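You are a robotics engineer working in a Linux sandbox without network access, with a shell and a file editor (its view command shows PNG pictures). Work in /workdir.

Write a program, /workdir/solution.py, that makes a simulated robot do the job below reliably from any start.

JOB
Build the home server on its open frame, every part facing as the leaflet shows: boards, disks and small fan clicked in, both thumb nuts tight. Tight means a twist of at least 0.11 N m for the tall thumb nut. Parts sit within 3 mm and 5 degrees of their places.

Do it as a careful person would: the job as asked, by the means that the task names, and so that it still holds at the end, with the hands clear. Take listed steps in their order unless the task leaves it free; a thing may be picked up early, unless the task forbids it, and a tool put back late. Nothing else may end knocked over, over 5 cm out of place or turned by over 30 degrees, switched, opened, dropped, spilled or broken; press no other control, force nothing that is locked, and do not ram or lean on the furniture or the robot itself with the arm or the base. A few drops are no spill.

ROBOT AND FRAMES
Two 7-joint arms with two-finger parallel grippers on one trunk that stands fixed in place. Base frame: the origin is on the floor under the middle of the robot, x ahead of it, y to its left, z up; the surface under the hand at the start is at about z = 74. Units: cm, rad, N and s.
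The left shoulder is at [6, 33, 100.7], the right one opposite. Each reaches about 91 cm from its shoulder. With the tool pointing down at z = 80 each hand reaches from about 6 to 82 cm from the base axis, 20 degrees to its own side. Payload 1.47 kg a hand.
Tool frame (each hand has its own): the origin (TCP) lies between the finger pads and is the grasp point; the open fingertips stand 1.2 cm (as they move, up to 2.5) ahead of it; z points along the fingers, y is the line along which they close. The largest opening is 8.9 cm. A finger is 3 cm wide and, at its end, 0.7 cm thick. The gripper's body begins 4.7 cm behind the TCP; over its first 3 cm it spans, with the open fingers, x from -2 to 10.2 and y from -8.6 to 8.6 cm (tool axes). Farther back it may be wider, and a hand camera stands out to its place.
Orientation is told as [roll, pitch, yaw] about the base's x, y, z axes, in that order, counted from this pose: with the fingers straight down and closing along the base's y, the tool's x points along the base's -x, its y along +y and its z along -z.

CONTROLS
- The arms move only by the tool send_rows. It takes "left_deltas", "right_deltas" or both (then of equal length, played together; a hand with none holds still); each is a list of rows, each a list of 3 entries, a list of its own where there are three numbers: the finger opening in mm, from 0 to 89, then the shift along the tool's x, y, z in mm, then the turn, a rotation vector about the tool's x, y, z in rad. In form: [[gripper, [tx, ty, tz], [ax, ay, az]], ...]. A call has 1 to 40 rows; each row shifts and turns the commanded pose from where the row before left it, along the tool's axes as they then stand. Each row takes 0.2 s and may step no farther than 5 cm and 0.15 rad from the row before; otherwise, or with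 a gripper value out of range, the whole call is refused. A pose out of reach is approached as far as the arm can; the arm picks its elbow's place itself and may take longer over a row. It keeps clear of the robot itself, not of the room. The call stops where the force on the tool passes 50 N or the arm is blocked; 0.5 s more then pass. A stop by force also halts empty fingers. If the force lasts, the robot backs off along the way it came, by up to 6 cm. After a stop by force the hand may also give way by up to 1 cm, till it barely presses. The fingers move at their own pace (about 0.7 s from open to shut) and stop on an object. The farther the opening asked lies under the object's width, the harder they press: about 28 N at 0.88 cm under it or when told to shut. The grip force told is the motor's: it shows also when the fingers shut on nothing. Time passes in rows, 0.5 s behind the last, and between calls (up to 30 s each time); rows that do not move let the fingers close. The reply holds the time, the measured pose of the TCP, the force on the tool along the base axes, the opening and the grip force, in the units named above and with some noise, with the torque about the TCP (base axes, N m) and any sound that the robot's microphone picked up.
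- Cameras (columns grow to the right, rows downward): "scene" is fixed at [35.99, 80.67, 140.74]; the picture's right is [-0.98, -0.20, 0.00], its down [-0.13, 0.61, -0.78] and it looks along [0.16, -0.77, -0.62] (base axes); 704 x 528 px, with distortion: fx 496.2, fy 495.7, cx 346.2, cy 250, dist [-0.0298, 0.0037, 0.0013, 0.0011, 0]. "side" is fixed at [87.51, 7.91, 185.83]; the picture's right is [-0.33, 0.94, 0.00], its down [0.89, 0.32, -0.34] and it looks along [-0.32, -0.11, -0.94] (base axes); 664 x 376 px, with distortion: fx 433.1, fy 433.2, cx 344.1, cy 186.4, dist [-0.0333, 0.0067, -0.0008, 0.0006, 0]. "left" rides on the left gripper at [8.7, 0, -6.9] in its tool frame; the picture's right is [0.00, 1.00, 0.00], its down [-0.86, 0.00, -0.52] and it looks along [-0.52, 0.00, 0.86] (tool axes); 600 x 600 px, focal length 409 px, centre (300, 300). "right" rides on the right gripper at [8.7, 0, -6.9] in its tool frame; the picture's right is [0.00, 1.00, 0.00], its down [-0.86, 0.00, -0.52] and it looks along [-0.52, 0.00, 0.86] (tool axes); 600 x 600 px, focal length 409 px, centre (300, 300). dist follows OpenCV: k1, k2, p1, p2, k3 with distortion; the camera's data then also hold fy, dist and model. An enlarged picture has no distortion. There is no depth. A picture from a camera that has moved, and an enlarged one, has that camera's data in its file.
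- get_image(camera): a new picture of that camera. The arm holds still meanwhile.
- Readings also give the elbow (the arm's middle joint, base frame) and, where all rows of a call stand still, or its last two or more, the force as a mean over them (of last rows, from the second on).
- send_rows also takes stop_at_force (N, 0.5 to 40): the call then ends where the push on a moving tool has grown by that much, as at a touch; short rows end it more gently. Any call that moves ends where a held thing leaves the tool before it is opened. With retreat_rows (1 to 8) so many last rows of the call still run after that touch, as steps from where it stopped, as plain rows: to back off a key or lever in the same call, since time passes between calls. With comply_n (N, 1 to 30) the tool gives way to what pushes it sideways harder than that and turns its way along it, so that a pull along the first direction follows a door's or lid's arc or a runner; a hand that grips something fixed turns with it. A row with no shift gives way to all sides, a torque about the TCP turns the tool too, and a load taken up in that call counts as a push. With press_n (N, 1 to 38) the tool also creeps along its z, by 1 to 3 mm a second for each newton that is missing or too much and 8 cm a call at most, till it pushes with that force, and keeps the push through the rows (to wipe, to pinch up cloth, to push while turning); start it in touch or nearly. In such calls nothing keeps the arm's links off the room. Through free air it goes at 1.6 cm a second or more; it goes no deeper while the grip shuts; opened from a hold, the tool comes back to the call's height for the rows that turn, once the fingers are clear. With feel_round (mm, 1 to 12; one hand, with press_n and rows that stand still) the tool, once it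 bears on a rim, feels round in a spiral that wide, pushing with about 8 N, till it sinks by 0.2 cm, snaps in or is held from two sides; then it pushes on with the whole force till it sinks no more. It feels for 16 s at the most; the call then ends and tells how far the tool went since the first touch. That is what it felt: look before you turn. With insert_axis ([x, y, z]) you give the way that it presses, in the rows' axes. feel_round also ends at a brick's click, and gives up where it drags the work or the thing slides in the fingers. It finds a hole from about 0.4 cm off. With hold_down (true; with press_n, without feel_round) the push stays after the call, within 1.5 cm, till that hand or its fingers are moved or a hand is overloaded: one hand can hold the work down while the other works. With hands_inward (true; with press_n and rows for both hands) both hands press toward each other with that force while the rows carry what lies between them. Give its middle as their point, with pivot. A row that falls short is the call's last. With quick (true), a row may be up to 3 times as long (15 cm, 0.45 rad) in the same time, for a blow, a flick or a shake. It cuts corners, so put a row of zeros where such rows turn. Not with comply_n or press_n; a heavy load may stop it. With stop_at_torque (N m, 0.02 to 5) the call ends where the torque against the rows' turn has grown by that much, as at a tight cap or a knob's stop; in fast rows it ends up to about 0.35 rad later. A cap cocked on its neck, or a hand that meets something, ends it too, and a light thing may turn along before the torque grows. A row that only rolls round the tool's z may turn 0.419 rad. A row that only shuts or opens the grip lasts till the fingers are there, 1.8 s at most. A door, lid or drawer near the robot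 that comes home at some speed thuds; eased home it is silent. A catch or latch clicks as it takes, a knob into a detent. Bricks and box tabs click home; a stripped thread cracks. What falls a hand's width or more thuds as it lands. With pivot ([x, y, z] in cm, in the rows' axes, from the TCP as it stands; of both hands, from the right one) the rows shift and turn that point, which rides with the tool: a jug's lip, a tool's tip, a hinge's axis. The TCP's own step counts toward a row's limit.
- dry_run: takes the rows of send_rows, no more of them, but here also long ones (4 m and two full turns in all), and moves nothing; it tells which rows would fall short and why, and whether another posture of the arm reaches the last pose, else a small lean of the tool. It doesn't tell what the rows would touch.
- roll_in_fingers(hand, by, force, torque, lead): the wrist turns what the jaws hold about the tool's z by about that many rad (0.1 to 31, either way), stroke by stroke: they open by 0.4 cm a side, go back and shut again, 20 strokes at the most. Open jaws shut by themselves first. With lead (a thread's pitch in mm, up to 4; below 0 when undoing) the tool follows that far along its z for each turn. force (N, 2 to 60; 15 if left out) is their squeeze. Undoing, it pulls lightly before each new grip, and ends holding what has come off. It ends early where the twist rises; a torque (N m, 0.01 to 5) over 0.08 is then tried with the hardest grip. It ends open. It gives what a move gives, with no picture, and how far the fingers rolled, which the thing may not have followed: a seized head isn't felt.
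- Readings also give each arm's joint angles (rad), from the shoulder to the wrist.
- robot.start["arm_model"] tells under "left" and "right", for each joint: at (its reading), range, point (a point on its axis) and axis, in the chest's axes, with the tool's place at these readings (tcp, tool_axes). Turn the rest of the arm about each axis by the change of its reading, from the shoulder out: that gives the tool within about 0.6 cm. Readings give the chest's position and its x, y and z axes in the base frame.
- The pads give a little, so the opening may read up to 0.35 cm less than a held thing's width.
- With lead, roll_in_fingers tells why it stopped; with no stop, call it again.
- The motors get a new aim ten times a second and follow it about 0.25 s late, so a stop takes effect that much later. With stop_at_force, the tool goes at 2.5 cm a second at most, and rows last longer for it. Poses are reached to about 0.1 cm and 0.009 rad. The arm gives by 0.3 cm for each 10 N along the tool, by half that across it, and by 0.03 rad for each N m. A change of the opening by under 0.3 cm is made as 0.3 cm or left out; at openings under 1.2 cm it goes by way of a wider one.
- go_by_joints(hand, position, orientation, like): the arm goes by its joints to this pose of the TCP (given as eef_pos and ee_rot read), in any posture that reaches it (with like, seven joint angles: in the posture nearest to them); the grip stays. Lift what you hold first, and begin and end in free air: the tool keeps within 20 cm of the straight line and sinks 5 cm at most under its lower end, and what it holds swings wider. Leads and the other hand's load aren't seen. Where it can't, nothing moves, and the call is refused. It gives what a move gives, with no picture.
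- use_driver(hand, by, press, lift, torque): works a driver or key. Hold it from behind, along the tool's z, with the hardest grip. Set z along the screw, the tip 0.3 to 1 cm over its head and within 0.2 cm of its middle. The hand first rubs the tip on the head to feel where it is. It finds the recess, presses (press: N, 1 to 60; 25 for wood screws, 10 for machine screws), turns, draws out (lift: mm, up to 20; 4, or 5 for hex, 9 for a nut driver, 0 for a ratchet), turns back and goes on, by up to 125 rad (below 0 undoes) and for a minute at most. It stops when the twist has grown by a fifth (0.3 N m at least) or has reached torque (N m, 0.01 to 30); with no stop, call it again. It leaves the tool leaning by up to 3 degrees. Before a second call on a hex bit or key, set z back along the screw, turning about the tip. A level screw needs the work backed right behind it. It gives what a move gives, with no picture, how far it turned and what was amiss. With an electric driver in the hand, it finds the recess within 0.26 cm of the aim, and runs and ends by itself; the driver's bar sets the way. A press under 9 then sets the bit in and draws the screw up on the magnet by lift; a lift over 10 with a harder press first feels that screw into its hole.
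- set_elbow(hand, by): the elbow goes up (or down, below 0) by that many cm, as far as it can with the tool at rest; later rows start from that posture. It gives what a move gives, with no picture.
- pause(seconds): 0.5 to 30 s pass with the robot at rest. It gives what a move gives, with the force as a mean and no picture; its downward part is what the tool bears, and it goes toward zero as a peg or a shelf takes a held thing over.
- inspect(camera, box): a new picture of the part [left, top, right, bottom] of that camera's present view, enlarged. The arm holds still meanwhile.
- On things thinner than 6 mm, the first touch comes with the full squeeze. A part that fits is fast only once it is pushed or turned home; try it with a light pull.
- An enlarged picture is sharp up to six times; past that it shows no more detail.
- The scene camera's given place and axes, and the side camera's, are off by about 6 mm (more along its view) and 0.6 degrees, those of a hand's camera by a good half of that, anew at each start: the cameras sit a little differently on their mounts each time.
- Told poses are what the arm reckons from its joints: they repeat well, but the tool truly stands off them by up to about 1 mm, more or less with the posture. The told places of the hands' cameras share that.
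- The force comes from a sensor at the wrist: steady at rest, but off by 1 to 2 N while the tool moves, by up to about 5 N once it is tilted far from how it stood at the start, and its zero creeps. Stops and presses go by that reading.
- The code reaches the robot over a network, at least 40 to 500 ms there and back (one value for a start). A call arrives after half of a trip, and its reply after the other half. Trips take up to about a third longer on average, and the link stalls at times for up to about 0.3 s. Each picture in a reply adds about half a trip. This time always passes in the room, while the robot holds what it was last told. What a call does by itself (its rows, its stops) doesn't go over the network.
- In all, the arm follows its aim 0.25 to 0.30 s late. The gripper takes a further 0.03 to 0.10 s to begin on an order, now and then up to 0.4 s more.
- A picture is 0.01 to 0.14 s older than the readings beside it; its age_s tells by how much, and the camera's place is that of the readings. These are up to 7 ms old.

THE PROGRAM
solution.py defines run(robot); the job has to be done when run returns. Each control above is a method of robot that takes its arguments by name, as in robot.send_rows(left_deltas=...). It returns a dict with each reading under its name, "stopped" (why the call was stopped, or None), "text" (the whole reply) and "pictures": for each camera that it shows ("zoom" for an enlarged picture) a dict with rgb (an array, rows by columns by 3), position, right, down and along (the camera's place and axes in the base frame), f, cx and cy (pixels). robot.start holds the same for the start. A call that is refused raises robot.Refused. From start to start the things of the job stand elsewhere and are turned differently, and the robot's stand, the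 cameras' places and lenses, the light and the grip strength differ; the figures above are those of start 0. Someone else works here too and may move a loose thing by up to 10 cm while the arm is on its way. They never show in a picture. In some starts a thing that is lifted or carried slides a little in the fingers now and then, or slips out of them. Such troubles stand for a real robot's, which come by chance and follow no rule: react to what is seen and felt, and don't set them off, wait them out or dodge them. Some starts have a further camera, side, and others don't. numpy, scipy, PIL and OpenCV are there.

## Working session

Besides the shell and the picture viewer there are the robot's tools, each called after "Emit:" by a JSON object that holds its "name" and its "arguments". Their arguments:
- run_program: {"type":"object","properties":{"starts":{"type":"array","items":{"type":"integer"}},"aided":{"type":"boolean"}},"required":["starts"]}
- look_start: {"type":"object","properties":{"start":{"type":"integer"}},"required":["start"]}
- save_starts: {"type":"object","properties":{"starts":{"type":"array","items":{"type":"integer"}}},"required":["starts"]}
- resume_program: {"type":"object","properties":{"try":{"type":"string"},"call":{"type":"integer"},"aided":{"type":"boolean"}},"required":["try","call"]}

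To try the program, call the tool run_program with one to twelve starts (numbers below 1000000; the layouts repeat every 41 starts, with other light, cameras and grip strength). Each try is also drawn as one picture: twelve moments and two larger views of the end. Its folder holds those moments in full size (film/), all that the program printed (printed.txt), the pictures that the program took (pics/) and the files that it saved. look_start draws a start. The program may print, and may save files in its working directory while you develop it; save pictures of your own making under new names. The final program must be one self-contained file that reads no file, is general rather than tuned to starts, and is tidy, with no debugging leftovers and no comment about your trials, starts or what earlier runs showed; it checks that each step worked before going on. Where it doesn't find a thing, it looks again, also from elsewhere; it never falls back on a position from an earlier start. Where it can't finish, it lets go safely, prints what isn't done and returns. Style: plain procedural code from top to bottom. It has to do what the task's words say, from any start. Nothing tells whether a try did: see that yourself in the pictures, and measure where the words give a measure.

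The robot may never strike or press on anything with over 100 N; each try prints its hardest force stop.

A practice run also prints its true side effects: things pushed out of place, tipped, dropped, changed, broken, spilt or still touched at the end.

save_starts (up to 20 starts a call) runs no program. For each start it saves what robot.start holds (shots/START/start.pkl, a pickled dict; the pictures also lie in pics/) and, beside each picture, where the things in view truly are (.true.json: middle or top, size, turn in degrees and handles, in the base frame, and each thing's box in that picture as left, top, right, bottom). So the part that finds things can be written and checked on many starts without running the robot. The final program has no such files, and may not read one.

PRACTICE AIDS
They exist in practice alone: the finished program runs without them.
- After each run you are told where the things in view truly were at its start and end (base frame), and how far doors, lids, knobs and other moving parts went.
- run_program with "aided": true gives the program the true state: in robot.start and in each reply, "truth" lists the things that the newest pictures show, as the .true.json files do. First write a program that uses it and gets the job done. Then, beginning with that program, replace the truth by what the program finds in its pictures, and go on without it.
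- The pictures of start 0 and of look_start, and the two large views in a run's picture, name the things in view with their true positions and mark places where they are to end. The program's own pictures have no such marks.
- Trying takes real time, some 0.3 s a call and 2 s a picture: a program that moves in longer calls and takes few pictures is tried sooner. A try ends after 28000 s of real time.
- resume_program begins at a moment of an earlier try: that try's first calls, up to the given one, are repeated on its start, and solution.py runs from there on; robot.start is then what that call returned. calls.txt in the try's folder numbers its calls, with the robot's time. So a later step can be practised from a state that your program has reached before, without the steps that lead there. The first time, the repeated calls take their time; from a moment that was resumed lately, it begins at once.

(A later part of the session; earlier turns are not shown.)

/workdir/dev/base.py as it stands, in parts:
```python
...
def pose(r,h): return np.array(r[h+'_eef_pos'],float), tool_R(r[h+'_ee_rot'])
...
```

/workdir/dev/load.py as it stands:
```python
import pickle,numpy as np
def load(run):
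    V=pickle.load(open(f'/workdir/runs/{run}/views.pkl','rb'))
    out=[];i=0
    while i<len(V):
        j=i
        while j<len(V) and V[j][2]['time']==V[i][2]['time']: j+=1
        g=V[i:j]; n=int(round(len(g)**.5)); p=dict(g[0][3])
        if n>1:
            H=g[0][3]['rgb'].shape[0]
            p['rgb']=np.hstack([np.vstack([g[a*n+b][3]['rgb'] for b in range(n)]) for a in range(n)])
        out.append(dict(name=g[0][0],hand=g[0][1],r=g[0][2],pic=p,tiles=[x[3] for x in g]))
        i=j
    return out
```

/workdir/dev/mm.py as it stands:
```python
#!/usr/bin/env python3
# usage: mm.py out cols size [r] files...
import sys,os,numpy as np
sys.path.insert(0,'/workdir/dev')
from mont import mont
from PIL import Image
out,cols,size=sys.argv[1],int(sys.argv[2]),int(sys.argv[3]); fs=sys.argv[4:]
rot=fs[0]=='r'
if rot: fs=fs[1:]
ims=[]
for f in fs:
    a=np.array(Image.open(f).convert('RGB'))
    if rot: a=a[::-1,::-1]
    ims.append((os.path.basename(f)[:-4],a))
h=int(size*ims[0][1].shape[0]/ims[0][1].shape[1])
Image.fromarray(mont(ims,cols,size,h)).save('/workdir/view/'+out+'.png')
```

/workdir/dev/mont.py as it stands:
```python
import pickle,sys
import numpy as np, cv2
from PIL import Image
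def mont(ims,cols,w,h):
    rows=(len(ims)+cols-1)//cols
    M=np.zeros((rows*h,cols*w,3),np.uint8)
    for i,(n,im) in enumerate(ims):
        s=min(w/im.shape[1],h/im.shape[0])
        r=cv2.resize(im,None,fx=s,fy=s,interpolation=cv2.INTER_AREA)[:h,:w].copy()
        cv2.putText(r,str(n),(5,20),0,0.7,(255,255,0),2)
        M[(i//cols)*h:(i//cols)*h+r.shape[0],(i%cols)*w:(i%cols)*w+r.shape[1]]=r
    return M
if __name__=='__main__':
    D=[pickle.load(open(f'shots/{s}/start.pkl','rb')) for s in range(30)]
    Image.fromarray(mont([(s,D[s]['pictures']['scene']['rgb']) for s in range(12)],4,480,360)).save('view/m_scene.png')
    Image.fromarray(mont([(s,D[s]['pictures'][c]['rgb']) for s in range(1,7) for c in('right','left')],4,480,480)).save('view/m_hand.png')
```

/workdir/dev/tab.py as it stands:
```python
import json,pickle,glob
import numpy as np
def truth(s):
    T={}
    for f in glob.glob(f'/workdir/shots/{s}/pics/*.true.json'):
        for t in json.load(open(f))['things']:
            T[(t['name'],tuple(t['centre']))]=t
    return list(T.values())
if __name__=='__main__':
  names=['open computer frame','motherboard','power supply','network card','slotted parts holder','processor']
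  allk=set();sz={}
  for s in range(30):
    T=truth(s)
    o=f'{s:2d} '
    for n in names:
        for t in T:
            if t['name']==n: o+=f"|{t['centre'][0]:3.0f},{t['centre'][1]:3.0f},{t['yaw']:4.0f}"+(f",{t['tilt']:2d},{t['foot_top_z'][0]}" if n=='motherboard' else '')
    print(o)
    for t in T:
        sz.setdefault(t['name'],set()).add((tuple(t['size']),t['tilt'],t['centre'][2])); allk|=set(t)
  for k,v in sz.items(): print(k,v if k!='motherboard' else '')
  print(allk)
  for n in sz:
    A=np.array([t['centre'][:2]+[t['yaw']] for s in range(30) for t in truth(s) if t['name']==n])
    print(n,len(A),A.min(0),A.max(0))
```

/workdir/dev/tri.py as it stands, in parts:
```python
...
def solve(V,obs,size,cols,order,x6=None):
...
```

```bash
cd /workdir; head -14 runs/010_start2/printed.txt; dev/mm.py a 2 700 r runs/010_start1/pics/0[01][1-9]_left.png runs/010_start1/pics/010_left.png 2>/dev/null || dev/mm.py a 2 700 r $(ls runs/010_start1/pics/*_left.png | tail -4)
```

```text
start 0.0 [38.33, 8.0, 107.42] [0.0, 0.0, 0.0] [0.695, -0.237, -0.031, 1.983, -0.007, 1.396, -2.477] [0.0, 0.0, 0.0] None
[20, 0, 0] 1.0 [36.34, 8.03, 107.36] [0.0, 0.0, 0.0] [0.703, -0.291, -0.012, 2.033, -0.005, 1.398, -2.449] [-0.4, 0.0, -0.1] None
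[0.5, 0, 0] 2.0 [36.22, 8.02, 107.41] [0.0, 0.0, 0.0] [0.705, -0.293, -0.012, 2.035, -0.003, 1.4, -2.449] [-0.1, 0.1, 0.0] None
[0.5, 0, 0] 3.3 [36.22, 8.02, 107.39] [0.0, 0.0, 0.0] [0.705, -0.293, -0.012, 2.035, -0.003, 1.4, -2.449] [-0.2, 0.1, 0.1] None
[-0.5, 0, 0] 4.3 [36.22, 8.02, 107.4] [0.0, 0.0, 0.0] [0.705, -0.293, -0.012, 2.035, -0.003, 1.4, -2.449] [-0.2, 0.2, 0.1] None
[-0.5, 0, 0] 5.4 [36.38, 7.98, 107.37] [0.0, 0.0, 0.0] [0.703, -0.288, -0.012, 2.032, -0.003, 1.4, -2.45] [-0.1, 0.2, 0.0] None
[0, 0.3, 0] 6.5 [36.31, 8.08, 107.4] [0.0, 0.0, 0.0] [0.703, -0.293, -0.014, 2.035, -0.003, 1.4, -2.45] [0.0, 0.2, 0.0] None
[0, 0.3, 0] 7.5 [36.31, 8.08, 107.38] [0.0, 0.0, 0.0] [0.703, -0.291, -0.014, 2.033, -0.003, 1.4, -2.45] [0.0, 0.1, -0.1] None
[0, 0, 0] 8.5 [36.31, 8.08, 107.39] [0.0, 0.0, 0.0] [0.703, -0.293, -0.014, 2.035, -0.003, 1.4, -2.45] [0.0, 0.0, -0.1] None
[0, 0, 0] 9.6 [36.31, 8.08, 107.39] [0.0, 0.0, 0.0] [0.703, -0.293, -0.014, 2.033, -0.003, 1.4, -2.45] [0.1, 0.0, -0.1] None
big 11.2 [45.48, 22.17, 107.43] [0.0, -0.002, 0.562] [0.49, -0.243, -0.194, 1.983, -0.049, 1.396, -2.269] [-0.3, 0.2, -0.1] None
pause 12.4 [45.44, 22.13, 107.43] [0.0, -0.004, 0.559] [0.492, -0.243, -0.192, 1.983, -0.051, 1.395, -2.269] [-0.1, 0.2, 0.1] None
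pause 14.2 [45.44, 22.13, 107.43] [0.0, -0.004, 0.559] [0.492, -0.243, -0.192, 1.983, -0.051, 1.395, -2.269] [-0.2, 0.2, 0.2] None
zero 15.3 [45.44, 22.13, 107.43] [0.0, -0.004, 0.559] [0.492, -0.243, -0.192, 1.983, -0.051, 1.395, -2.269] [-0.1, 0.2, 0.0] None
```

View /workdir/view/a.png

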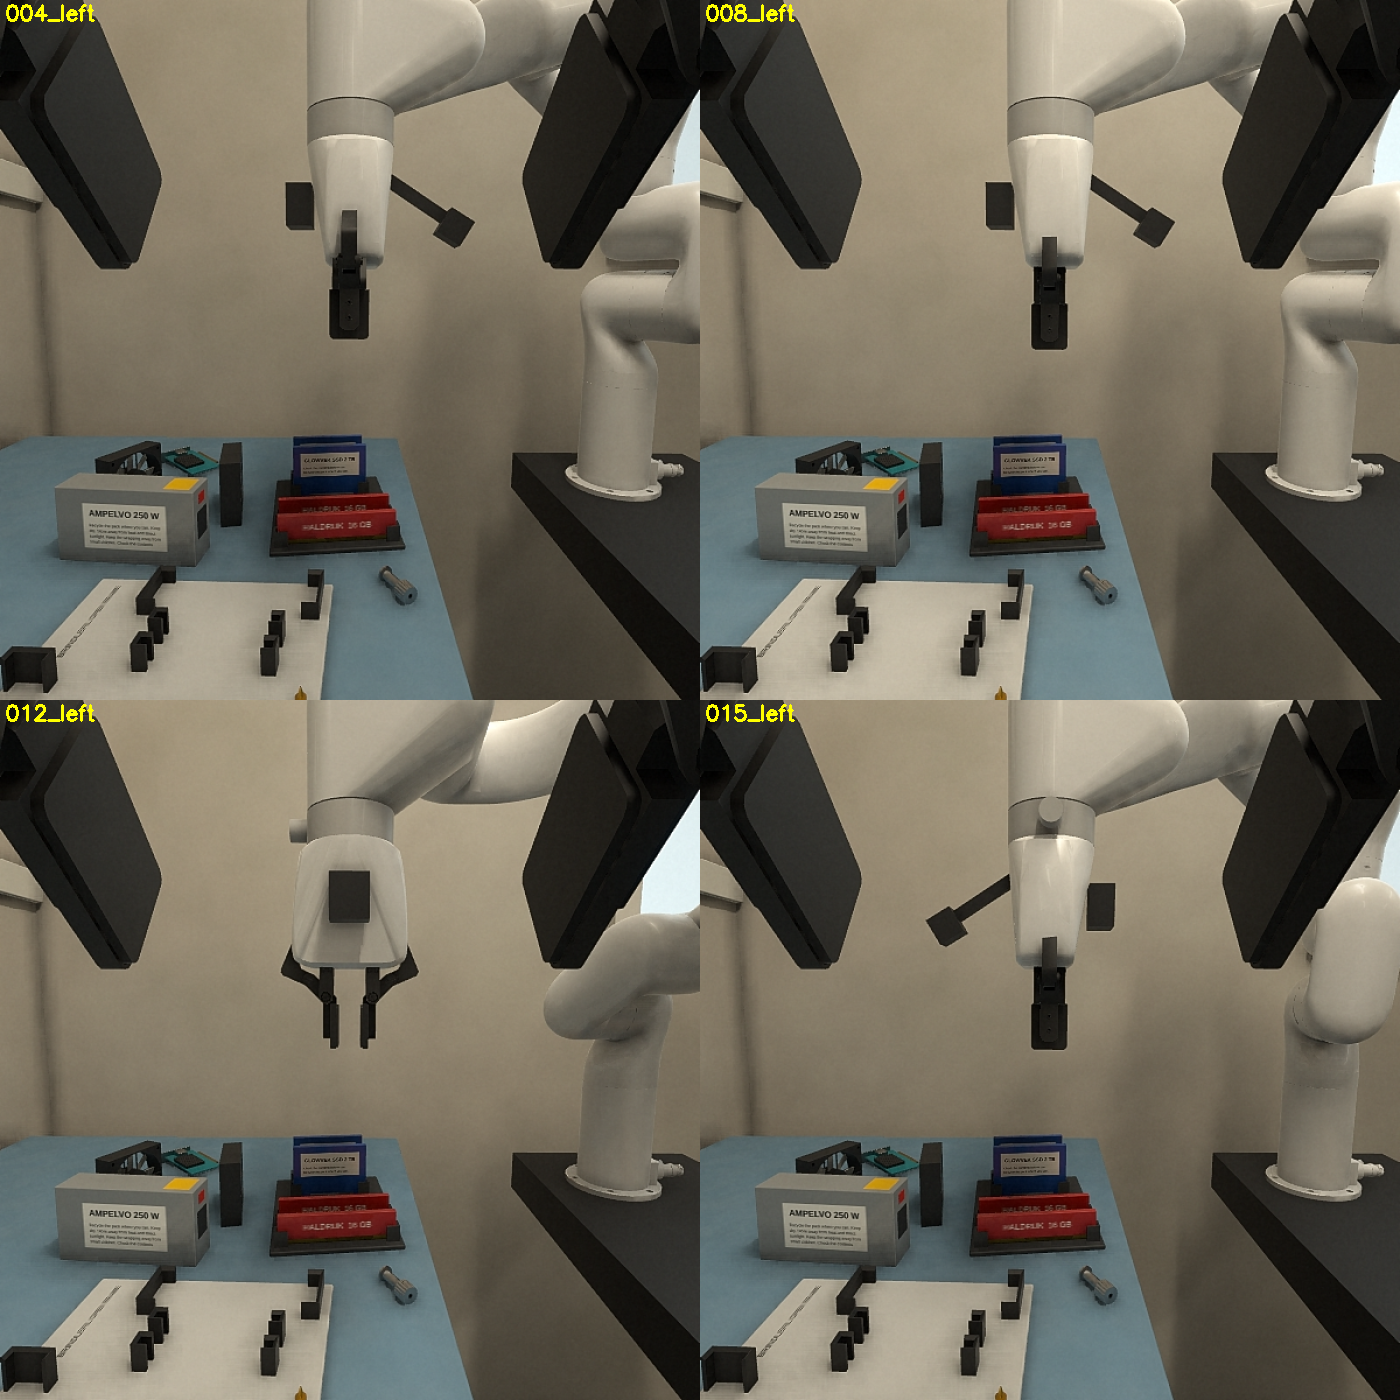

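```bash
cd /workdir
python3 - <<'E'
import sys; sys.path.insert(0,'dev')
from load import *; from base import *
np.set_printoptions(precision=1,suppress=True)
V=load('010_start1')
def bp(i,u,v,axis,val):
    p=V[i]['pic']; t,R=pose(V[i]['r'],'right')
    u=600-(u%700)*6/7; v=600-(v%700)*6/7
    d=p['right']*(u-300)/p['f']+p['down']*(v-300)/p['f']+p['along']
    o=R.T@(p['position']-t); d=R.T@d
    return o+d*(val-o[axis])/d[axis]
for n,u,v in [('cam',1148,248),('cam',1174,225),('cam',1156,208),('cam',1133,233),('stalk',1092,178),('box',986,183),('box',987,229),('box',1013,229),('body',1010,140),('body',1088,140),('body',1025,265),('body',1080,265),('fl',1008,100),('fl',1092,100),('tip',1031,349),('tip',1068,349),('top',1031,305),('elb',1185,30)]: print(n,bp(1,u,v,1,0),end='; ')
print()
for n,u,v in [('tipout',323,1048),('tipin',338,1048),('step',323,1037),('f',323,1005),('kn',281,972),('kn',292,950),('kn',320,1000),('body',298,965),('body',293,870),('body',302,840),('plug',289,830),('box',329,872),('box',329,920)]: print(n,bp(2,u,v,0,0),end='; ')
print()
for v in V: print(v['r']['right_eef_pos'],v['r']['right_gripper_width'])
E
```

```text
cam [ 8.8  0.  -6.3]; cam [11.   0.  -8.3]; cam [ 9.4  0.  -9.8]; cam [ 7.4  0.  -7.6]; stalk [  3.6   0.  -12.3]; box [ -5.7   0.  -11.9]; box [-5.7  0.  -7.9]; box [-3.4  0.  -7.9]; body [ -3.6   0.  -15.5]; body [  3.2   0.  -15.5]; body [-2.3  0.  -4.7]; body [ 2.7  0.  -4.8]; fl [ -3.7   0.  -18.8]; fl [  3.5   0.  -18.9]; tip [-1.8  0.   2.9]; tip [1.7 0.  2.9]; top [-1.8  0.  -1.1]; elb [ 11.4   0.  -24.5]; 
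tipout [ 0.  -2.5  2.8]; tipin [ 0.  -1.1  2.8]; step [ 0.  -2.5  1.8]; f [ 0.  -2.5 -1.1]; kn [ 0.  -6.3 -4.1]; kn [ 0.  -5.3 -6. ]; kn [ 0.  -2.8 -1.6]; body [ 0.  -4.7 -4.7]; body [  0.   -5.1 -13. ]; body [  0.   -4.3 -15.5]; plug [  0.   -5.4 -16.3]; box [  0.   -1.9 -12.8]; box [ 0.  -1.9 -8.7]; 
[44.99, -7.99, 100.0] 8.88
[44.99, -8.0, 100.0] 1.96
[44.99, -7.98, 100.01] 1.96
[45.03, -8.0, 99.98] 1.96
```

```bash
cd /workdir
mkdir -p src; cat > src/10_geometry.py <<'E'
import time

import cv2
import numpy as np
from scipy.spatial.transform import Rotation

# ---------------------------------------------------------------- geometry
# Lengths are in cm. A pose is a 4 x 4 matrix.

TABLE = 74.0
UP = np.array([0.0, 0.0, 1.0])


def unit(v):
    return v / np.maximum(np.linalg.norm(v, axis=-1, keepdims=True), 1e-9)


def pose(position=(0, 0, 0), axes=None):
    T = np.eye(4)
    T[:3, 3] = position
    if axes is not None:
        T[:3, :3] = axes
    return T


def shift(x, y, z):
    return pose((x, y, z))


def turn(x, y, z):
    """The pose that only turns, by this rotation vector."""
    return pose(axes=cv2.Rodrigues(np.array([x, y, z], float))[0])


def inverse(T):
    return pose(-T[:3, :3].T @ T[:3, 3], T[:3, :3].T)


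def apply(T, points):
    return np.asarray(points, float) @ T[:3, :3].T + T[:3, 3]


def rotation_vector(T):
    return Rotation.from_matrix(T[:3, :3]).as_rotvec()


def difference(A, B):
    """Distance and angle between two poses."""
    cosine = (np.sum(A[:3, :3] * B[:3, :3]) - 1) / 2
    return np.linalg.norm(A[:3, 3] - B[:3, 3]), np.arccos(np.clip(cosine, -1, 1))


def blend(A, B, share):
    step = turn(*share * rotation_vector(inverse(A) @ B))
    return pose(A[:3, 3] + share * (B[:3, 3] - A[:3, 3]), (A @ step)[:3, :3])


def raised(T, height):
    return shift(0, 0, height) @ T


def wrapped(angle):
    return (angle + np.pi) % (2 * np.pi) - np.pi

E
cat > src/20_models.py <<'E'

# ---------------------------------------------------------------- the shapes of the things
# Each thing is a set of boxes and upright cylinders. Its axes are those that it has in the
# finished server: x to the right and y to the back in the leaflet's view from above.

COLOURS = {
    'table': (100, 125, 145), 'white': (190, 190, 190), 'black': (42, 42, 42), 'green': (42, 88, 58),
    'teal': (30, 100, 105), 'red': (160, 42, 40), 'blue': (42, 65, 135), 'copper': (140, 70, 30),
    'yellow': (205, 160, 40), 'brass': (150, 105, 30), 'cream': (190, 185, 165), 'grey': (135, 135, 135),
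    'pink': (200, 125, 145), 'metal': (150, 150, 150), 'unknown': (128, 128, 128),
}
MATERIALS = list(COLOURS)
METAL, UNKNOWN = MATERIALS.index('metal'), MATERIALS.index('unknown')
LOG_COLOURS = np.log(np.array(list(COLOURS.values()), float))


def box(material, x, y, z, bevel=0.0):
    """Each of x, y is a (from, to) range or a half width."""
    x, y = [(-a, a) if np.isscalar(a) else sorted(a) for a in (x, y)]
    return [(MATERIALS.index(material), (x[0], y[0], z[0]), (x[1], y[1], z[1]), False, bevel)]


def cylinder(material, x, y, radius, z):
    return [(MATERIALS.index(material), (x - radius, y - radius, z[0]), (x + radius, y + radius, z[1]), True, 0.0)]


def guides(x, y, half_x, half_y, z, cheek, wall=0.3):
    """Two U-shaped guides that take the ends of a part; the halves are their outer measures."""
    solids = []
    for end in (-1, 1):
        for side in (-1, 1):
            if half_x > half_y:
                solids += box('black', (x + end * half_x, x + end * (half_x - cheek)),
                              (y + side * half_y, y + side * (half_y - wall)), z)
            else:
                solids += box('black', (x + side * half_x, x + side * (half_x - wall)),
                              (y + end * half_y, y + end * (half_y - cheek)), z)
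        if half_x > half_y:
            solids += box('black', (x + end * half_x, x + end * (half_x - wall)), (y - half_y, y + half_y), z)
        else:
            solids += box('black', (x - half_x, x + half_x), (y + end * half_y, y + end * (half_y - wall)), z)
    return solids


def edge_samples(solids, spacing):
    """Points along all edges: place, direction, both face normals, rounding radius and solid."""
    rows = []
    for index, (_, low, high, is_round, bevel) in enumerate(solids):
        low, high = np.array(low, float), np.array(high, float)
        middle, half = (low + high) / 2, (high - low) / 2

        def along(axis):
            reach = half[axis] - bevel - 0.1
            count = int(min(2 * reach / spacing + 1, 24)) if reach > 0 else 0
            return [np.eye(3)[axis] * reach * ((2 * k + 1) / count - 1) for k in range(count)]

        if is_round:
            count = int(np.clip(6.3 * half[0] / spacing, 12, 28))
            for angle in np.arange(count) * 2 * np.pi / count:
                out = np.array([np.cos(angle), np.sin(angle), 0])
                for end in (-UP, UP):
                    rows.append(np.r_[middle + half * (out + end), np.cross(UP, out), out, end, 0, index])
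            for step in along(2):
                for way in (-UP, UP):
                    rows.append(np.r_[middle + step, way, np.zeros(6), half[0], index])
            continue
        for axis in range(3):
            for first in np.eye(3)[(axis + 1) % 3] * [[-1], [1]]:
                for second in np.eye(3)[(axis + 2) % 3] * [[-1], [1]]:
                    corner = middle + (half - bevel) * (first + second)
                    rows += [np.r_[corner + step, np.eye(3)[axis], first, second, bevel, index]
                             for step in along(axis)]
    return np.array(rows)


def shape(solids, spacing=None):
    material, low, high, is_round, _ = [np.array(column) for column in zip(*solids)]
    return dict(material=material, low=low.astype(float), high=high.astype(float), round=is_round,
                middle=(low.min(0) + high.max(0)) / 2, half=(high.max(0) - low.min(0)) / 2,
                edges=edge_samples(solids, spacing) if spacing else None)


BOARD_HOLES = [(-7.8, -7.8), (7.8, -7.8), (-5.0, 7.8), (2.8, 7.8)]
BOARD_AT = (-5.1, -2.25, 1.1)
STUDS = [(-0.8, -2.1), (-0.8, 6.5)]


def frame_solids():
    solids = box('white', 16.5, 11.25, (0, 0.5), 0.12)
    for x, y in BOARD_HOLES:
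        solids += cylinder('brass', x + BOARD_AT[0], y + BOARD_AT[1], 0.4, (0.5, BOARD_AT[2]))
    for x in (-10.05, 0.05):
        solids += guides(x, 9.4, 4.35, 1.6, (0.5, 3.2), 1.0)
    for x in (6.05, 8.8):
        solids += guides(x, -2.5, 0.7, 5.35, (0.5, 2.7), 1.0)
    return solids + guides(13.9, -2.5, 2.4, 7.9, (0.5, 2.2), 1.2)


def board_solids():
    solids = box('green', 8.5, 8.5, (0, 0.16)) + box('metal', (-8.5, -6.1), (-4.45, 6.8), (0.16, 3.4), 0.08)
    solids += box('cream', (-3.1, 1.5), (-0.1, 4.5), (0.16, 0.46))
    for x in (-3.15, 1.55):
        for y in (-0.15, 4.55):
            inward_x, inward_y = np.sign(-0.8 - x), np.sign(2.2 - y)
            solids += box('cream', (x, x + 0.9 * inward_x), (y, y + 0.3 * inward_y), (0.46, 0.86))
            solids += box('cream', (x, x + 0.3 * inward_x), (y, y + 0.9 * inward_y), (0.46, 0.86))
    for x in (4.7, 7.1):
        solids += box('black', (x - 0.4, x + 0.4), (-5.6, 8.0), (0.16, 0.86))
    solids += box('cream', (-4.85, 1.85), (-7.0, -6.2), (0.16, 0.86))
    solids += box('black', (-5.0, 2.5), (-5.0, -3.6), (0.16, 0.5)) + box('black', (4.5, 6.6), (-8.0, -6.6), (0.16, 0.45))
    for x, y in STUDS:
        solids += cylinder('black', x, y, 0.6, (0.16, 1.7)) + cylinder('metal', x, y, 0.2, (1.7, 2.9))
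    return solids + box('unknown', (-5.7, -5.1), (-2.3, 6.0), (0.16, 0.95))


SHAPES = {
    'frame': shape(frame_solids(), 0.35),
    'board': shape(board_solids(), 0.3),
    'processor': shape(box('green', 2.0, 2.0, (0, 0.2)) + box('metal', 1.9, 1.9, (0.2, 0.7), 0.08), 0.15),
    'memory': shape(box('red', 0.35, 6.65, (0.6, 3.4), 0.08) + box('brass', 0.08, 6.5, (0, 0.6)), 0.15),
    'cooler': shape(box('copper', 2.75, 2.5, (0.8, 3.2)) + box('metal', 0.8, 5.1, (0.6, 0.8))
                    + box('unknown', 1.8, 1.8, (0, 0.6)) + box('black', (2.5, 2.8), 1.5, (3.2, 3.6))
                    + box('black', (-2.8, -2.5), 1.5, (3.2, 3.6)) + cylinder('unknown', 0, -4.3, 0.25, (0.8, 0.801))
                    + cylinder('unknown', 0, 4.3, 0.25, (0.8, 0.801)), 0.15),
    'nut': shape(cylinder('metal', 0, 0, 0.7, (0, 0.2)) + cylinder('metal', 0, 0, 0.42, (0.2, 2.8))
                 + cylinder('metal', 0, 0, 0.8, (2.8, 4.2)), 0.1),
    'small fan': shape(box('black', 2.5, 2.5, (0, 1.4)), 0.15),
    'card': shape(box('teal', 4.4, 0.08, (0.7, 5.5)) + box('brass', 2.95, 0.08, (0, 0.7))
                  + box('black', (-1.75, 2.35), 0.55, (2.2, 5.35)) + box('metal', (-4.4, -2.8), 0.7, (2.4, 4.0))
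                  + box('metal', (-4.55, -4.4), 0.9, (1.0, 6.6)), 0.15),
    'disk': shape(box('blue', 0.35, 5.0, (0, 7.0), 0.1), 0.2),
    'power supply': shape(box('grey', 2.0, 7.5, (0, 8.15), 0.12) + box('yellow', 1.4, (-6.9, -4.1), (8.15, 8.16)), 0.2),
    'large fan': shape(box('black', 4.0, 1.25, (0, 8.0)), 0.2),
    'holder': shape(box('black', 10.0, 7.5, (0, 0.6), 0.12) + box('black', 0.45, 2.8, (0.6, 2.0))
                    + sum((guides(x, 0, 0.7, 7.0, (0.6, 2.4), 1.4) for x in (-8.4, -4.2)), [])
                    + sum((guides(x, 0, 0.7, 5.35, (0.6, 2.4), 1.4) for x in (4.2, 8.4)), []), 0.4),
}


def fingertip(opening):
    """How far the fingertips stand ahead of the TCP: they swing on a parallelogram."""
    return np.sqrt(5.5 ** 2 - (opening / 2 - 0.9) ** 2) - 3.0


def hand_shape(opening, swell=0.0):
    tip, inner = fingertip(opening), opening / 2
    solids = (box('unknown', 2.7, 5.1, (-8.0, -4.7)) + box('unknown', (-5.7, 3.8), 5.4, (-17.0, -8.0))
              + box('unknown', (7.3, 11.0), 1.6, (-9.8, -6.3)) + box('unknown', (3.8, 7.3), 0.8, (-12.5, -7.8)))
    for side in (-1, 1):
        for width, start, thick, z in [(1.6, 0, 0.7, (tip - 1.0, tip)), (1.6, 0, 1.3, (tip - 4.0, tip - 1.0)),
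                                       (1.6, 0.2, 3.2, (tip - 5.4, tip - 4.0)),
                                       (1.2, 0.2, min(5.3, 8.6 - inner), (-8.0, tip - 5.4))]:
            solids += box('unknown', width + swell, (side * (inner + start - swell), side * (inner + thick + swell)),
                          (z[0], z[1] + swell))
    return shape(solids)


def thing(kind, T=None, own_shape=None):
    return dict(kind=kind, shape=own_shape or SHAPES[kind], T=T)


def middle_of(item):
    return apply(item['T'], item['shape']['middle'])

E
cat > src/30_fit.py <<'E'

# ---------------------------------------------------------------- fitting a shape to a picture's edges

def project(view, points):
    """Pixel columns and rows, and depth, of points in the base frame."""
    local = apply(inverse(view['T']), points)
    depth = np.maximum(local[..., 2], 0.5)
    return local[..., :2] / depth[..., None] * view['f'] + view['centre'], depth


def slab_hits(origin, rays, low, high):
    """Where rays enter and leave boxes, for each axis."""
    safe = np.where(np.abs(rays) < 1e-9, 1e-9, rays)[:, None]
    a, b = (low - origin) / safe, (high - origin) / safe
    return np.minimum(a, b), np.maximum(a, b)


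def cast(origin, rays, things):
    """Distance, material and owner (index, -1 for the table) of what each ray meets first."""
    distance = np.where(rays[:, 2] < -1e-3, (TABLE - origin[2]) / np.minimum(rays[:, 2], -1e-3), 1e3)
    material = np.where(distance < 150, 0, UNKNOWN)
    owner = np.full(len(rays), -1)
    for index, item in enumerate(things):
        form, start = item['shape'], apply(inverse(item['T']), origin)
        local = rays @ item['T'][:3, :3]
        enter, leave = slab_hits(start, local, form['middle'] - form['half'], form['middle'] + form['half'])
        near = np.flatnonzero(enter.max(2)[:, 0] < leave.min(2)[:, 0])
        if not len(near):
            continue
        local = local[near]
        enter, leave = slab_hits(start, local, form['low'], form['high'])
        enter, leave = enter.max(2), leave.min(2)
        for k in np.flatnonzero(form['round']):
            offset = start[:2] - (form['low'][k, :2] + form['high'][k, :2]) / 2
            radius = (form['high'][k, 0] - form['low'][k, 0]) / 2
            square = np.maximum(np.sum(local[:, :2] ** 2, 1), 1e-9)
            closest = -(local[:, :2] @ offset) / square
            chord = closest ** 2 - (offset @ offset - radius ** 2) / square
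            chord = np.where(chord > 0, np.sqrt(np.abs(chord)), -1.0)
            enter[:, k] = np.maximum(enter[:, k], closest - chord)
            leave[:, k] = np.minimum(leave[:, k], closest + chord)
        enter = np.where((enter < leave) & (enter > 1.5), enter, np.inf)
        first = enter.argmin(1)
        reach = enter[np.arange(len(near)), first]
        nearer = reach < distance[near]
        near = near[nearer]
        distance[near], material[near], owner[near] = reach[nearer], form['material'][first[nearer]], index
    return distance, material, owner


def outline(view, item, others):
    """The points of a thing where the picture should show a change of colour."""
    T, samples, eye = item['T'], item['shape']['edges'], view['T'][:3, 3]
    rays = unit(samples[:, :3] - apply(inverse(T), eye))
    first, second = np.sum(rays * samples[:, 6:9], 1), np.sum(rays * samples[:, 9:12], 1)
    keep = (first * second <= 0) & (np.abs(np.sum(rays * samples[:, 3:6], 1)) < 0.97)
    samples, rays = samples[keep], rays[keep]
    out = unit(np.cross(samples[:, 3:6], rays))
    out *= np.where(np.sum(out * (samples[:, 6:9] + samples[:, 9:12]), 1) < 0, -1, 1)[:, None]
    points, out = apply(T, samples[:, :3] + samples[:, 12:13] * out), out @ T[:3, :3].T
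    pixels, depth = project(view, points)
    keep = np.all((pixels > 6) & (pixels < np.array(view['log'].shape[1::-1]) - 6), 1) & (depth > 2)
    samples, points, out, pixels, depth = samples[keep], points[keep], out[keep], pixels[keep], depth[keep]
    beside = out * (np.maximum(1.5 * depth / view['f'], 0.05) + 0.45 * samples[:, 12] * samples[:, 6:9].any(1))[:, None]
    things = [item] + [other for other in others if other is not item] + view['hands']
    inner = cast(eye, unit(points - beside - eye), things)
    outer = cast(eye, unit(points + beside - eye), things)
    distance, own = np.linalg.norm(points - eye, axis=1), item['shape']['material'][samples[:, 13].astype(int)]
    keep = ((inner[2] == 0) & (inner[1] == own) & (inner[0] > distance - 1.0) & (outer[1] != own)
            & (outer[0] > distance - 0.5) & (outer[1] != UNKNOWN))
    ray = unit(points - eye)
    across = (project(view, points + 0.01 * out)[0] - pixels) / 0.01
    tangent = unit(project(view, points + 0.01 * np.cross(out, ray))[0] - pixels)
    normal = tangent[:, ::-1] * [1, -1]
    scale = np.sum(across * normal, 1)
    found = dict(points=points, out=out, pixels=pixels, normal=normal * np.sign(scale)[:, None], scale=np.abs(scale),
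                 inside=own, outside=outer[1], samples=samples)
    return {key: value[keep] for key, value in found.items()}


def opponent(log_colour):
    """Two colour differences, and brightness at a low weight, as shading changes it most."""
    red, green, blue = np.moveaxis(log_colour, -1, 0)
    return np.stack([(red - green) * 0.71, (red + green - 2 * blue) * 0.41, (red + green + blue) * 0.17], -1)


def find_edges(view, line, reach):
    """Offsets (cm, outward) and strengths of the fitting colour changes near each outline point."""
    step = np.maximum(reach * line['scale'] / 12, 0.7)
    blur = float(np.round(0.6 * np.median(step), 1))
    image = cv2.GaussianBlur(view['log'], (0, 0), blur) if blur > 0.5 else view['log']
    offsets = np.arange(-14, 15) * step[:, None]
    profile = 0
    for aside in (-2, -1, 0, 1, 2):
        base = line['pixels'] - 0.5 + aside * np.minimum(step, 1.5)[:, None] * line['normal'][:, ::-1] * [1, -1]
        where = (base[:, None] + offsets[..., None] * line['normal'][:, None]).astype(np.float32)
        profile = profile + cv2.remap(image, where, None, cv2.INTER_LINEAR, borderMode=cv2.BORDER_REPLICATE) / 5
    change = opponent(profile[:, :-2] - profile[:, 2:])
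    expected = unit(opponent(LOG_COLOURS[line['inside']] - LOG_COLOURS[line['outside']]))
    size = np.linalg.norm(change, axis=2)
    agreement = np.sum(change * expected[:, None], 2) / np.maximum(size, 1e-6)
    shiny = (line['inside'] >= METAL) | (line['outside'] >= METAL)
    gate = np.where(shiny[:, None], 0.8, np.clip((agreement - 0.1) / 0.6, 0, 1))
    level = np.linalg.norm(np.exp(profile[:, :-2] / 2) - np.exp(profile[:, 2:] / 2), axis=2)
    before, peak, after = level[:, :-2], level[:, 1:-1], level[:, 2:]
    between = np.clip((before - after) / np.minimum(2 * (before - 2 * peak + after), -1e-6), -0.5, 0.5)
    strength = (size * gate)[:, 1:-1] * (peak >= before) * (peak > after)
    strength = strength ** 2 / (strength ** 2 + (0.03 + 0.4 * strength.max(1, keepdims=True)) ** 2)
    return (offsets[:, 2:-2] + between * step[:, None]) / line['scale'][:, None], strength ** 2


def pose_change(step, about):
    """The small motion (shift, rotation vector) in the axes of the pose 'about', as a base-frame pose."""
    return about @ pose(step[:3], turn(*step[3:])[:3, :3]) @ inverse(about)


def motion_rows(line, about):
    """How each outline point moves outward under a small motion in the axes of 'about'."""
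    lever = np.cross(line['points'] - about[:3, 3], line['out'])
    return np.hstack([line['out'] @ about[:3, :3], lever @ about[:3, :3]])


def solve_edges(rows, offsets, strengths, grain, reach, spread, so_far):
    """The motion that brings most outline points onto edges, held back by what is known already."""
    step, prior = np.zeros(rows.shape[1]), 1 / np.square(spread)
    for width in reach * np.array([0.6, 0.45, 0.35, 0.25, 0.2, 0.15]):
        width = np.hypot(width, grain)
        weights = strengths * np.exp(-0.5 * ((offsets - (rows @ step)[:, None]) / width[:, None]) ** 2)
        weights /= (weights.sum(1, keepdims=True) + 0.05) * 6 * width[:, None] ** 2
        information = (rows.T * weights.sum(1)) @ rows + np.diag(prior)
        step = np.linalg.solve(information, rows.T @ (weights * offsets).sum(1) - prior * so_far)
    return step, information


def fit(item, views, others, spread, about=None, reaches=(0.8, 0.4, 0.2, 0.12, 0.1)):
    """Moves a thing onto its edges in the pictures. 'spread' is the doubt about its pose along and
    about the axes of 'about'. Returns the share of its outline that was found."""
    about = pose(middle_of(item)) if about is None else about
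    so_far = np.zeros(6)
    for reach in reaches:
        lines = [(view, outline(view, item, others)) for view in views]
        lines = [(view, line) for view, line in lines if len(line['points']) >= 4]
        item['seen'] = sum(len(line['points']) for _, line in lines)
        if item['seen'] < 12:
            return 0.0
        offsets, strengths = [np.vstack(part) for part in zip(*[find_edges(view, line, reach) for view, line in lines])]
        rows = np.vstack([motion_rows(line, about) for _, line in lines])
        grain = np.concatenate([0.6 / line['scale'] + 0.008 for _, line in lines])
        step, item['information'] = solve_edges(rows, offsets, strengths, grain, reach, spread, so_far)
        so_far += step
        item['T'] = pose_change(step, about) @ item['T']
    close = np.abs(offsets - (rows @ step)[:, None]) < 2 * grain[:, None] + 0.02
    return float(np.mean((strengths * close).max(1) > 0.12))

E
cat > dev/lib.py <<'E'
import glob,sys,pickle,json
sys.path.insert(0,'/workdir/dev')
for _f in sorted(glob.glob('/workdir/src/*.py')): exec(compile(open(_f).read(),_f,'exec'))
from PIL import Image
from load import load
from mont import mont
from tab import truth
np.set_printoptions(precision=3,suppress=True,linewidth=200)
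KIND={'open computer frame':'frame','motherboard':'board','processor':'processor','red memory stick':'memory','copper cooler':'cooler','tall thumb nut':'nut','small orange fan':'small fan','network card':'card','blue disk':'disk','power supply':'power supply','large case fan':'large fan','slotted parts holder':'holder'}
def mkview(p,r=None,hand=None):
    R=np.column_stack([p['right'],p['down'],p['along']]); R=Rotation.from_matrix(R).as_matrix()
    v=dict(T=pose(p['position'],R),f=p['f'],centre=np.array([p['cx'],p['cy']]),rgb=p['rgb'],log=np.log(p['rgb'].astype(np.float32)+8),hands=[])
    if r is not None:
        Tt=pose(r[hand+'_eef_pos'],Rotation.from_euler('xyz',r[hand+'_ee_rot']).as_matrix()@np.diag([-1.,1,-1]))
        v['hands']=[thing('hand',Tt,hand_shape(r[hand+'_gripper_width'],0.35))]
    return v
def true_things(s):
    out=[]
    for t in truth(s):
        k=KIND.get(t['name'])
        if not k: continue
        R=turn(0,0,np.radians(t['yaw']))
        if k=='nut' or (k=='card' and t['tilt']>45): R=R@turn(np.pi/2,0,0)
        it=thing(k,R); it['T']=pose(np.array(t['centre'])-R[:3,:3]@it['shape']['middle'],R[:3,:3]); it['truth']=t
        out.append(it)
    return out
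def draw(view,items,others,reach=0.1,size=None):
    im=view['rgb'].copy()
    for it in items:
        L=outline(view,it,others)
        if len(L['points'])<1: continue
        o,s=find_edges(view,L,reach)
        ok=(s*(np.abs(o)<2*(0.6/L['scale']+0.008)[:,None]+0.02)).max(1)>0.12
        for p,k in zip(L['pixels'],ok):
            cv2.circle(im,(int((p[0]-.5)*16),int((p[1]-.5)*16)),int(14*max(1,im.shape[0]/700)),(0,255,0) if k else (255,0,255),-1,cv2.LINE_AA,4)
    return im
def save(name,ims,cols,w,h=None):
    Image.fromarray(mont(ims,cols,w,h or w)).save(f'/workdir/view/{name}.png')
E
cat > dev/refine.py <<'E'
from lib import *
def bundle(groups,others,iters=(0.5,0.3,0.2,0.1,0.1,0.1),face_sig=0.1,zsig=0.03,show=True,mount=None):
    """groups: list of (item, views, spread). One mount, free faces."""
    allv=list({id(v):v for g in groups for v in g[1]}.values())
    m=np.zeros(6); sofar=[np.zeros(6) for g in groups]
    kinds=sorted({g[0]['kind'] for g in groups}); off={}; n=6+6*len(groups)
    for k in kinds: off[k]=n; n+=6*len(SHAPES[k]['low'])
    faces=np.zeros(n)
    for reach in iters:
        A=[];O=[];S=[];G=[]
        for gi,(it,views,sp) in enumerate(groups):
            for v in views:
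                L=outline(v,it,others)
                if len(L['points'])<4: continue
                o,s=find_edges(v,L,reach); N=len(o)
                a=np.zeros((N,n)); a[:,:6]=-motion_rows(L,v['T']); a[:,6+6*gi:12+6*gi]=motion_rows(L,pose(middle_of(it)))
                outl=L['out']@it['T'][:3,:3]; sm=L['samples']; idx=sm[:,13].astype(int); rnd=it['shape']['round'][idx]
                for i in range(N):
                    b=off[it['kind']]+6*idx[i]
                    if rnd[i]:   # x,y,radius, zlo, zhi
                        a[i,b]=outl[i,0]; a[i,b+1]=outl[i,1]
                        a[i,b+3]=outl[i]@sm[i,6:9] if sm[i,6:9].any() else 1
                        if sm[i,11]: a[i,b+(5 if sm[i,11]>0 else 2)]=outl[i,2]
                    else:
                        for nn in (sm[i,6:9],sm[i,9:12]):
                            ax=np.abs(nn).argmax(); a[i,b+ax+(3 if nn[ax]>0 else 0)]=outl[i,ax]
                A.append(a);O.append(o);S.append(s);G.append(0.6/L['scale']+0.008)
        A=np.vstack(A);O=np.vstack(O);S=np.vstack(S);G=np.concatenate(G)
        spread=np.r_[[.3]*3,[.006]*3,np.concatenate([g[2] for g in groups]),np.full(n-6-6*len(groups),face_sig)]
        sf=np.r_[m,np.concatenate(sofar),np.zeros(n-6-6*len(groups))]
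        O2=O-(A@faces)[:,None]; sf=sf+faces
        x,info=solve_edges(A,O2,S,G,reach,spread,sf)
        m+=x[:6]
        for v in allv: v['T']=v['T']@pose(x[:3],turn(*x[3:6])[:3,:3])
        for gi,g in enumerate(groups):
            st=x[6+6*gi:12+6*gi]; sofar[gi]+=st; g[0]['T']=pose_change(st,pose(middle_of(g[0])))@g[0]['T']
        faces[6+6*len(groups):]+=x[6+6*len(groups):]
    sd=np.sqrt(np.diag(np.linalg.inv(info))); sd2=1/np.sqrt(np.diag(info))
    print('mount',m,'+-',sd[:6])
    for g,s in zip(groups,sofar): print(g[0]['kind'],'moved',s)
    if show:
      for k in kinds:
        f=SHAPES[k]
        for i in range(len(f['low'])):
            d=faces[off[k]+6*i:][:6]; e=sd2[off[k]+6*i:][:6]; lo,hi=f['low'][i],f['high'][i]
            if e.min()>0.03: continue
            fm=lambda v,j: f'{v:.2f}' if e[j]<0.03 else '-'
            if f['round'][i]: c=(lo+hi)/2; print(k,i,MATERIALS[f['material'][i]],'c',fm(c[0]+d[0],0),fm(c[1]+d[1],1),'r',fm((hi[0]-lo[0])/2+d[3],3),'z',fm(lo[2]+d[2],2),fm(hi[2]+d[5],5))
            else: print(k,i,MATERIALS[f['material'][i]],' | '.join(fm(lo[a]+d[a],a)+' '+fm(hi[a]+d[a+3],a+3) for a in range(3)))
def views_of(run,name):
    return [mkview(t,v['r'],v['hand']) for v in load(run) if v['name'] in name for t in v['tiles']]
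E
cat > dev/t1.py <<'E'
from refine import *
W=true_things(1); g=lambda k:[t for t in W if t['kind']==k]
Vm=views_of('009_start1',['mb']); Vf=views_of('009_start1',['frame'])
for v in Vm+Vf: v['T']=v['T']@shift(-0.2,0.3,0)
flat=[1,1,0.03,.002,.002,.05]
t0=time.time()
print(fit(g('board')[0],Vm,W,flat),fit(g('frame')[0],Vf,W,flat),time.time()-t0)
bundle([(g('board')[0],Vm,flat),(g('frame')[0],Vf,flat)],W)
save('a',[(i,draw(v,g('board')+g('frame'),W)) for i,v in enumerate([Vm[0],Vm[3],Vf[0],Vf[1],Vf[2],Vf[3]])],3,600)
E
cd dev; python3 t1.py
```

```text
0.47743876235496346 0.3919239904988123 1.716909646987915
mount [-0.045  0.019  0.007  0.001  0.005  0.   ] +- [0.011 0.024 0.044 0.001 0.    0.001]
board moved [ 0.017  0.092 -0.061 -0.002 -0.002  0.003]
frame moved [ 0.041  0.084  0.063  0.001 -0.001  0.011]
board 0 green -8.54 8.56 | -8.55 8.56 | - 0.15
board 1 metal -8.53 -6.15 | -4.50 6.82 | 0.13 3.31
board 2 cream -3.14 1.53 | -0.16 4.55 | 0.33 0.45
board 4 cream -3.16 - | - - | - -
board 5 cream -3.16 - | - 4.58 | - -
board 6 cream -3.16 - | - 4.58 | - -
board 8 cream - 1.55 | - - | - -
board 9 cream - 1.55 | - 4.58 | - -
board 10 cream - 1.55 | - 4.58 | - -
board 11 black 4.39 5.12 | -5.65 8.06 | 0.08 0.88
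board 12 black 6.73 7.55 | -5.65 8.07 | 0.18 0.86
board 13 cream -4.85 1.82 | -7.05 -6.22 | 0.16 0.85
board 14 black -5.01 2.50 | -5.02 -3.65 | 0.19 0.57
board 15 black 4.53 6.62 | -8.04 -6.65 | 0.24 0.46
board 16 black c -0.81 -2.12 r 0.59 z - -
board 17 metal c -0.81 -2.11 r 0.20 z - -
board 18 black c -0.81 6.53 r 0.59 z - -
board 19 metal c -0.81 6.54 r 0.20 z - -
board 20 unknown -5.66 -5.19 | -2.25 5.96 | 0.08 0.92
frame 0 white -16.57 16.58 | -11.27 11.32 | - 0.49
frame 1 brass c -12.87 -10.03 r 0.40 z - -
frame 2 brass c 2.82 -10.03 r 0.39 z - -
frame 3 brass c -10.05 5.66 r 0.38 z - -
frame 4 brass c -2.21 5.66 r 0.38 z - -
frame 5 black -14.41 -13.30 | 7.78 - | - -
frame 6 black -14.40 -13.30 | 10.67 10.98 | - -
frame 7 black -14.41 -14.11 | 7.78 10.97 | - 3.16
frame 8 black -6.78 -5.68 | 7.78 8.08 | - -
frame 9 black -6.79 -5.69 | 10.69 10.98 | - -
frame 10 black -5.95 -5.68 | 7.78 10.98 | - -
frame 11 black -4.36 -3.27 | 7.77 8.07 | - -
frame 12 black -4.35 -3.27 | 10.67 10.98 | - -
frame 13 black -4.35 -4.07 | 7.77 10.98 | - -
frame 14 black 3.28 4.37 | 7.77 8.08 | - -
frame 15 black 3.28 4.38 | 10.67 10.98 | - -
frame 16 black 4.10 4.37 | 7.78 10.98 | - -
frame 17 black 5.33 - | -7.85 -6.75 | - -
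frame 18 black 6.41 6.73 | -7.85 -6.76 | - -
frame 19 black 5.33 6.73 | -7.85 - | - -
frame 20 black 5.34 5.64 | 1.79 2.89 | - -
frame 21 black 6.43 6.73 | 1.79 2.89 | - -
frame 22 black 5.34 6.73 | - 2.89 | - -
frame 23 black 8.15 - | -7.85 -6.76 | - -
frame 24 black 9.21 9.54 | -7.85 -6.77 | - -
frame 25 black 8.15 9.54 | -7.86 - | - -
frame 26 black 8.15 8.45 | 1.78 2.89 | - -
frame 27 black 9.24 9.55 | 1.79 - | - -
frame 28 black 8.15 9.54 | - 2.88 | - -
frame 29 black 11.45 - | -10.43 - | - -
frame 30 black 15.97 16.32 | -10.43 -8.97 | - -
frame 31 black 11.46 16.31 | -10.42 -10.07 | - 2.15
frame 32 black 11.44 - | 3.95 5.45 | - -
frame 33 black 15.97 16.32 | 3.93 5.43 | - -
frame 34 black 11.45 - | 5.13 5.43 | - -
```

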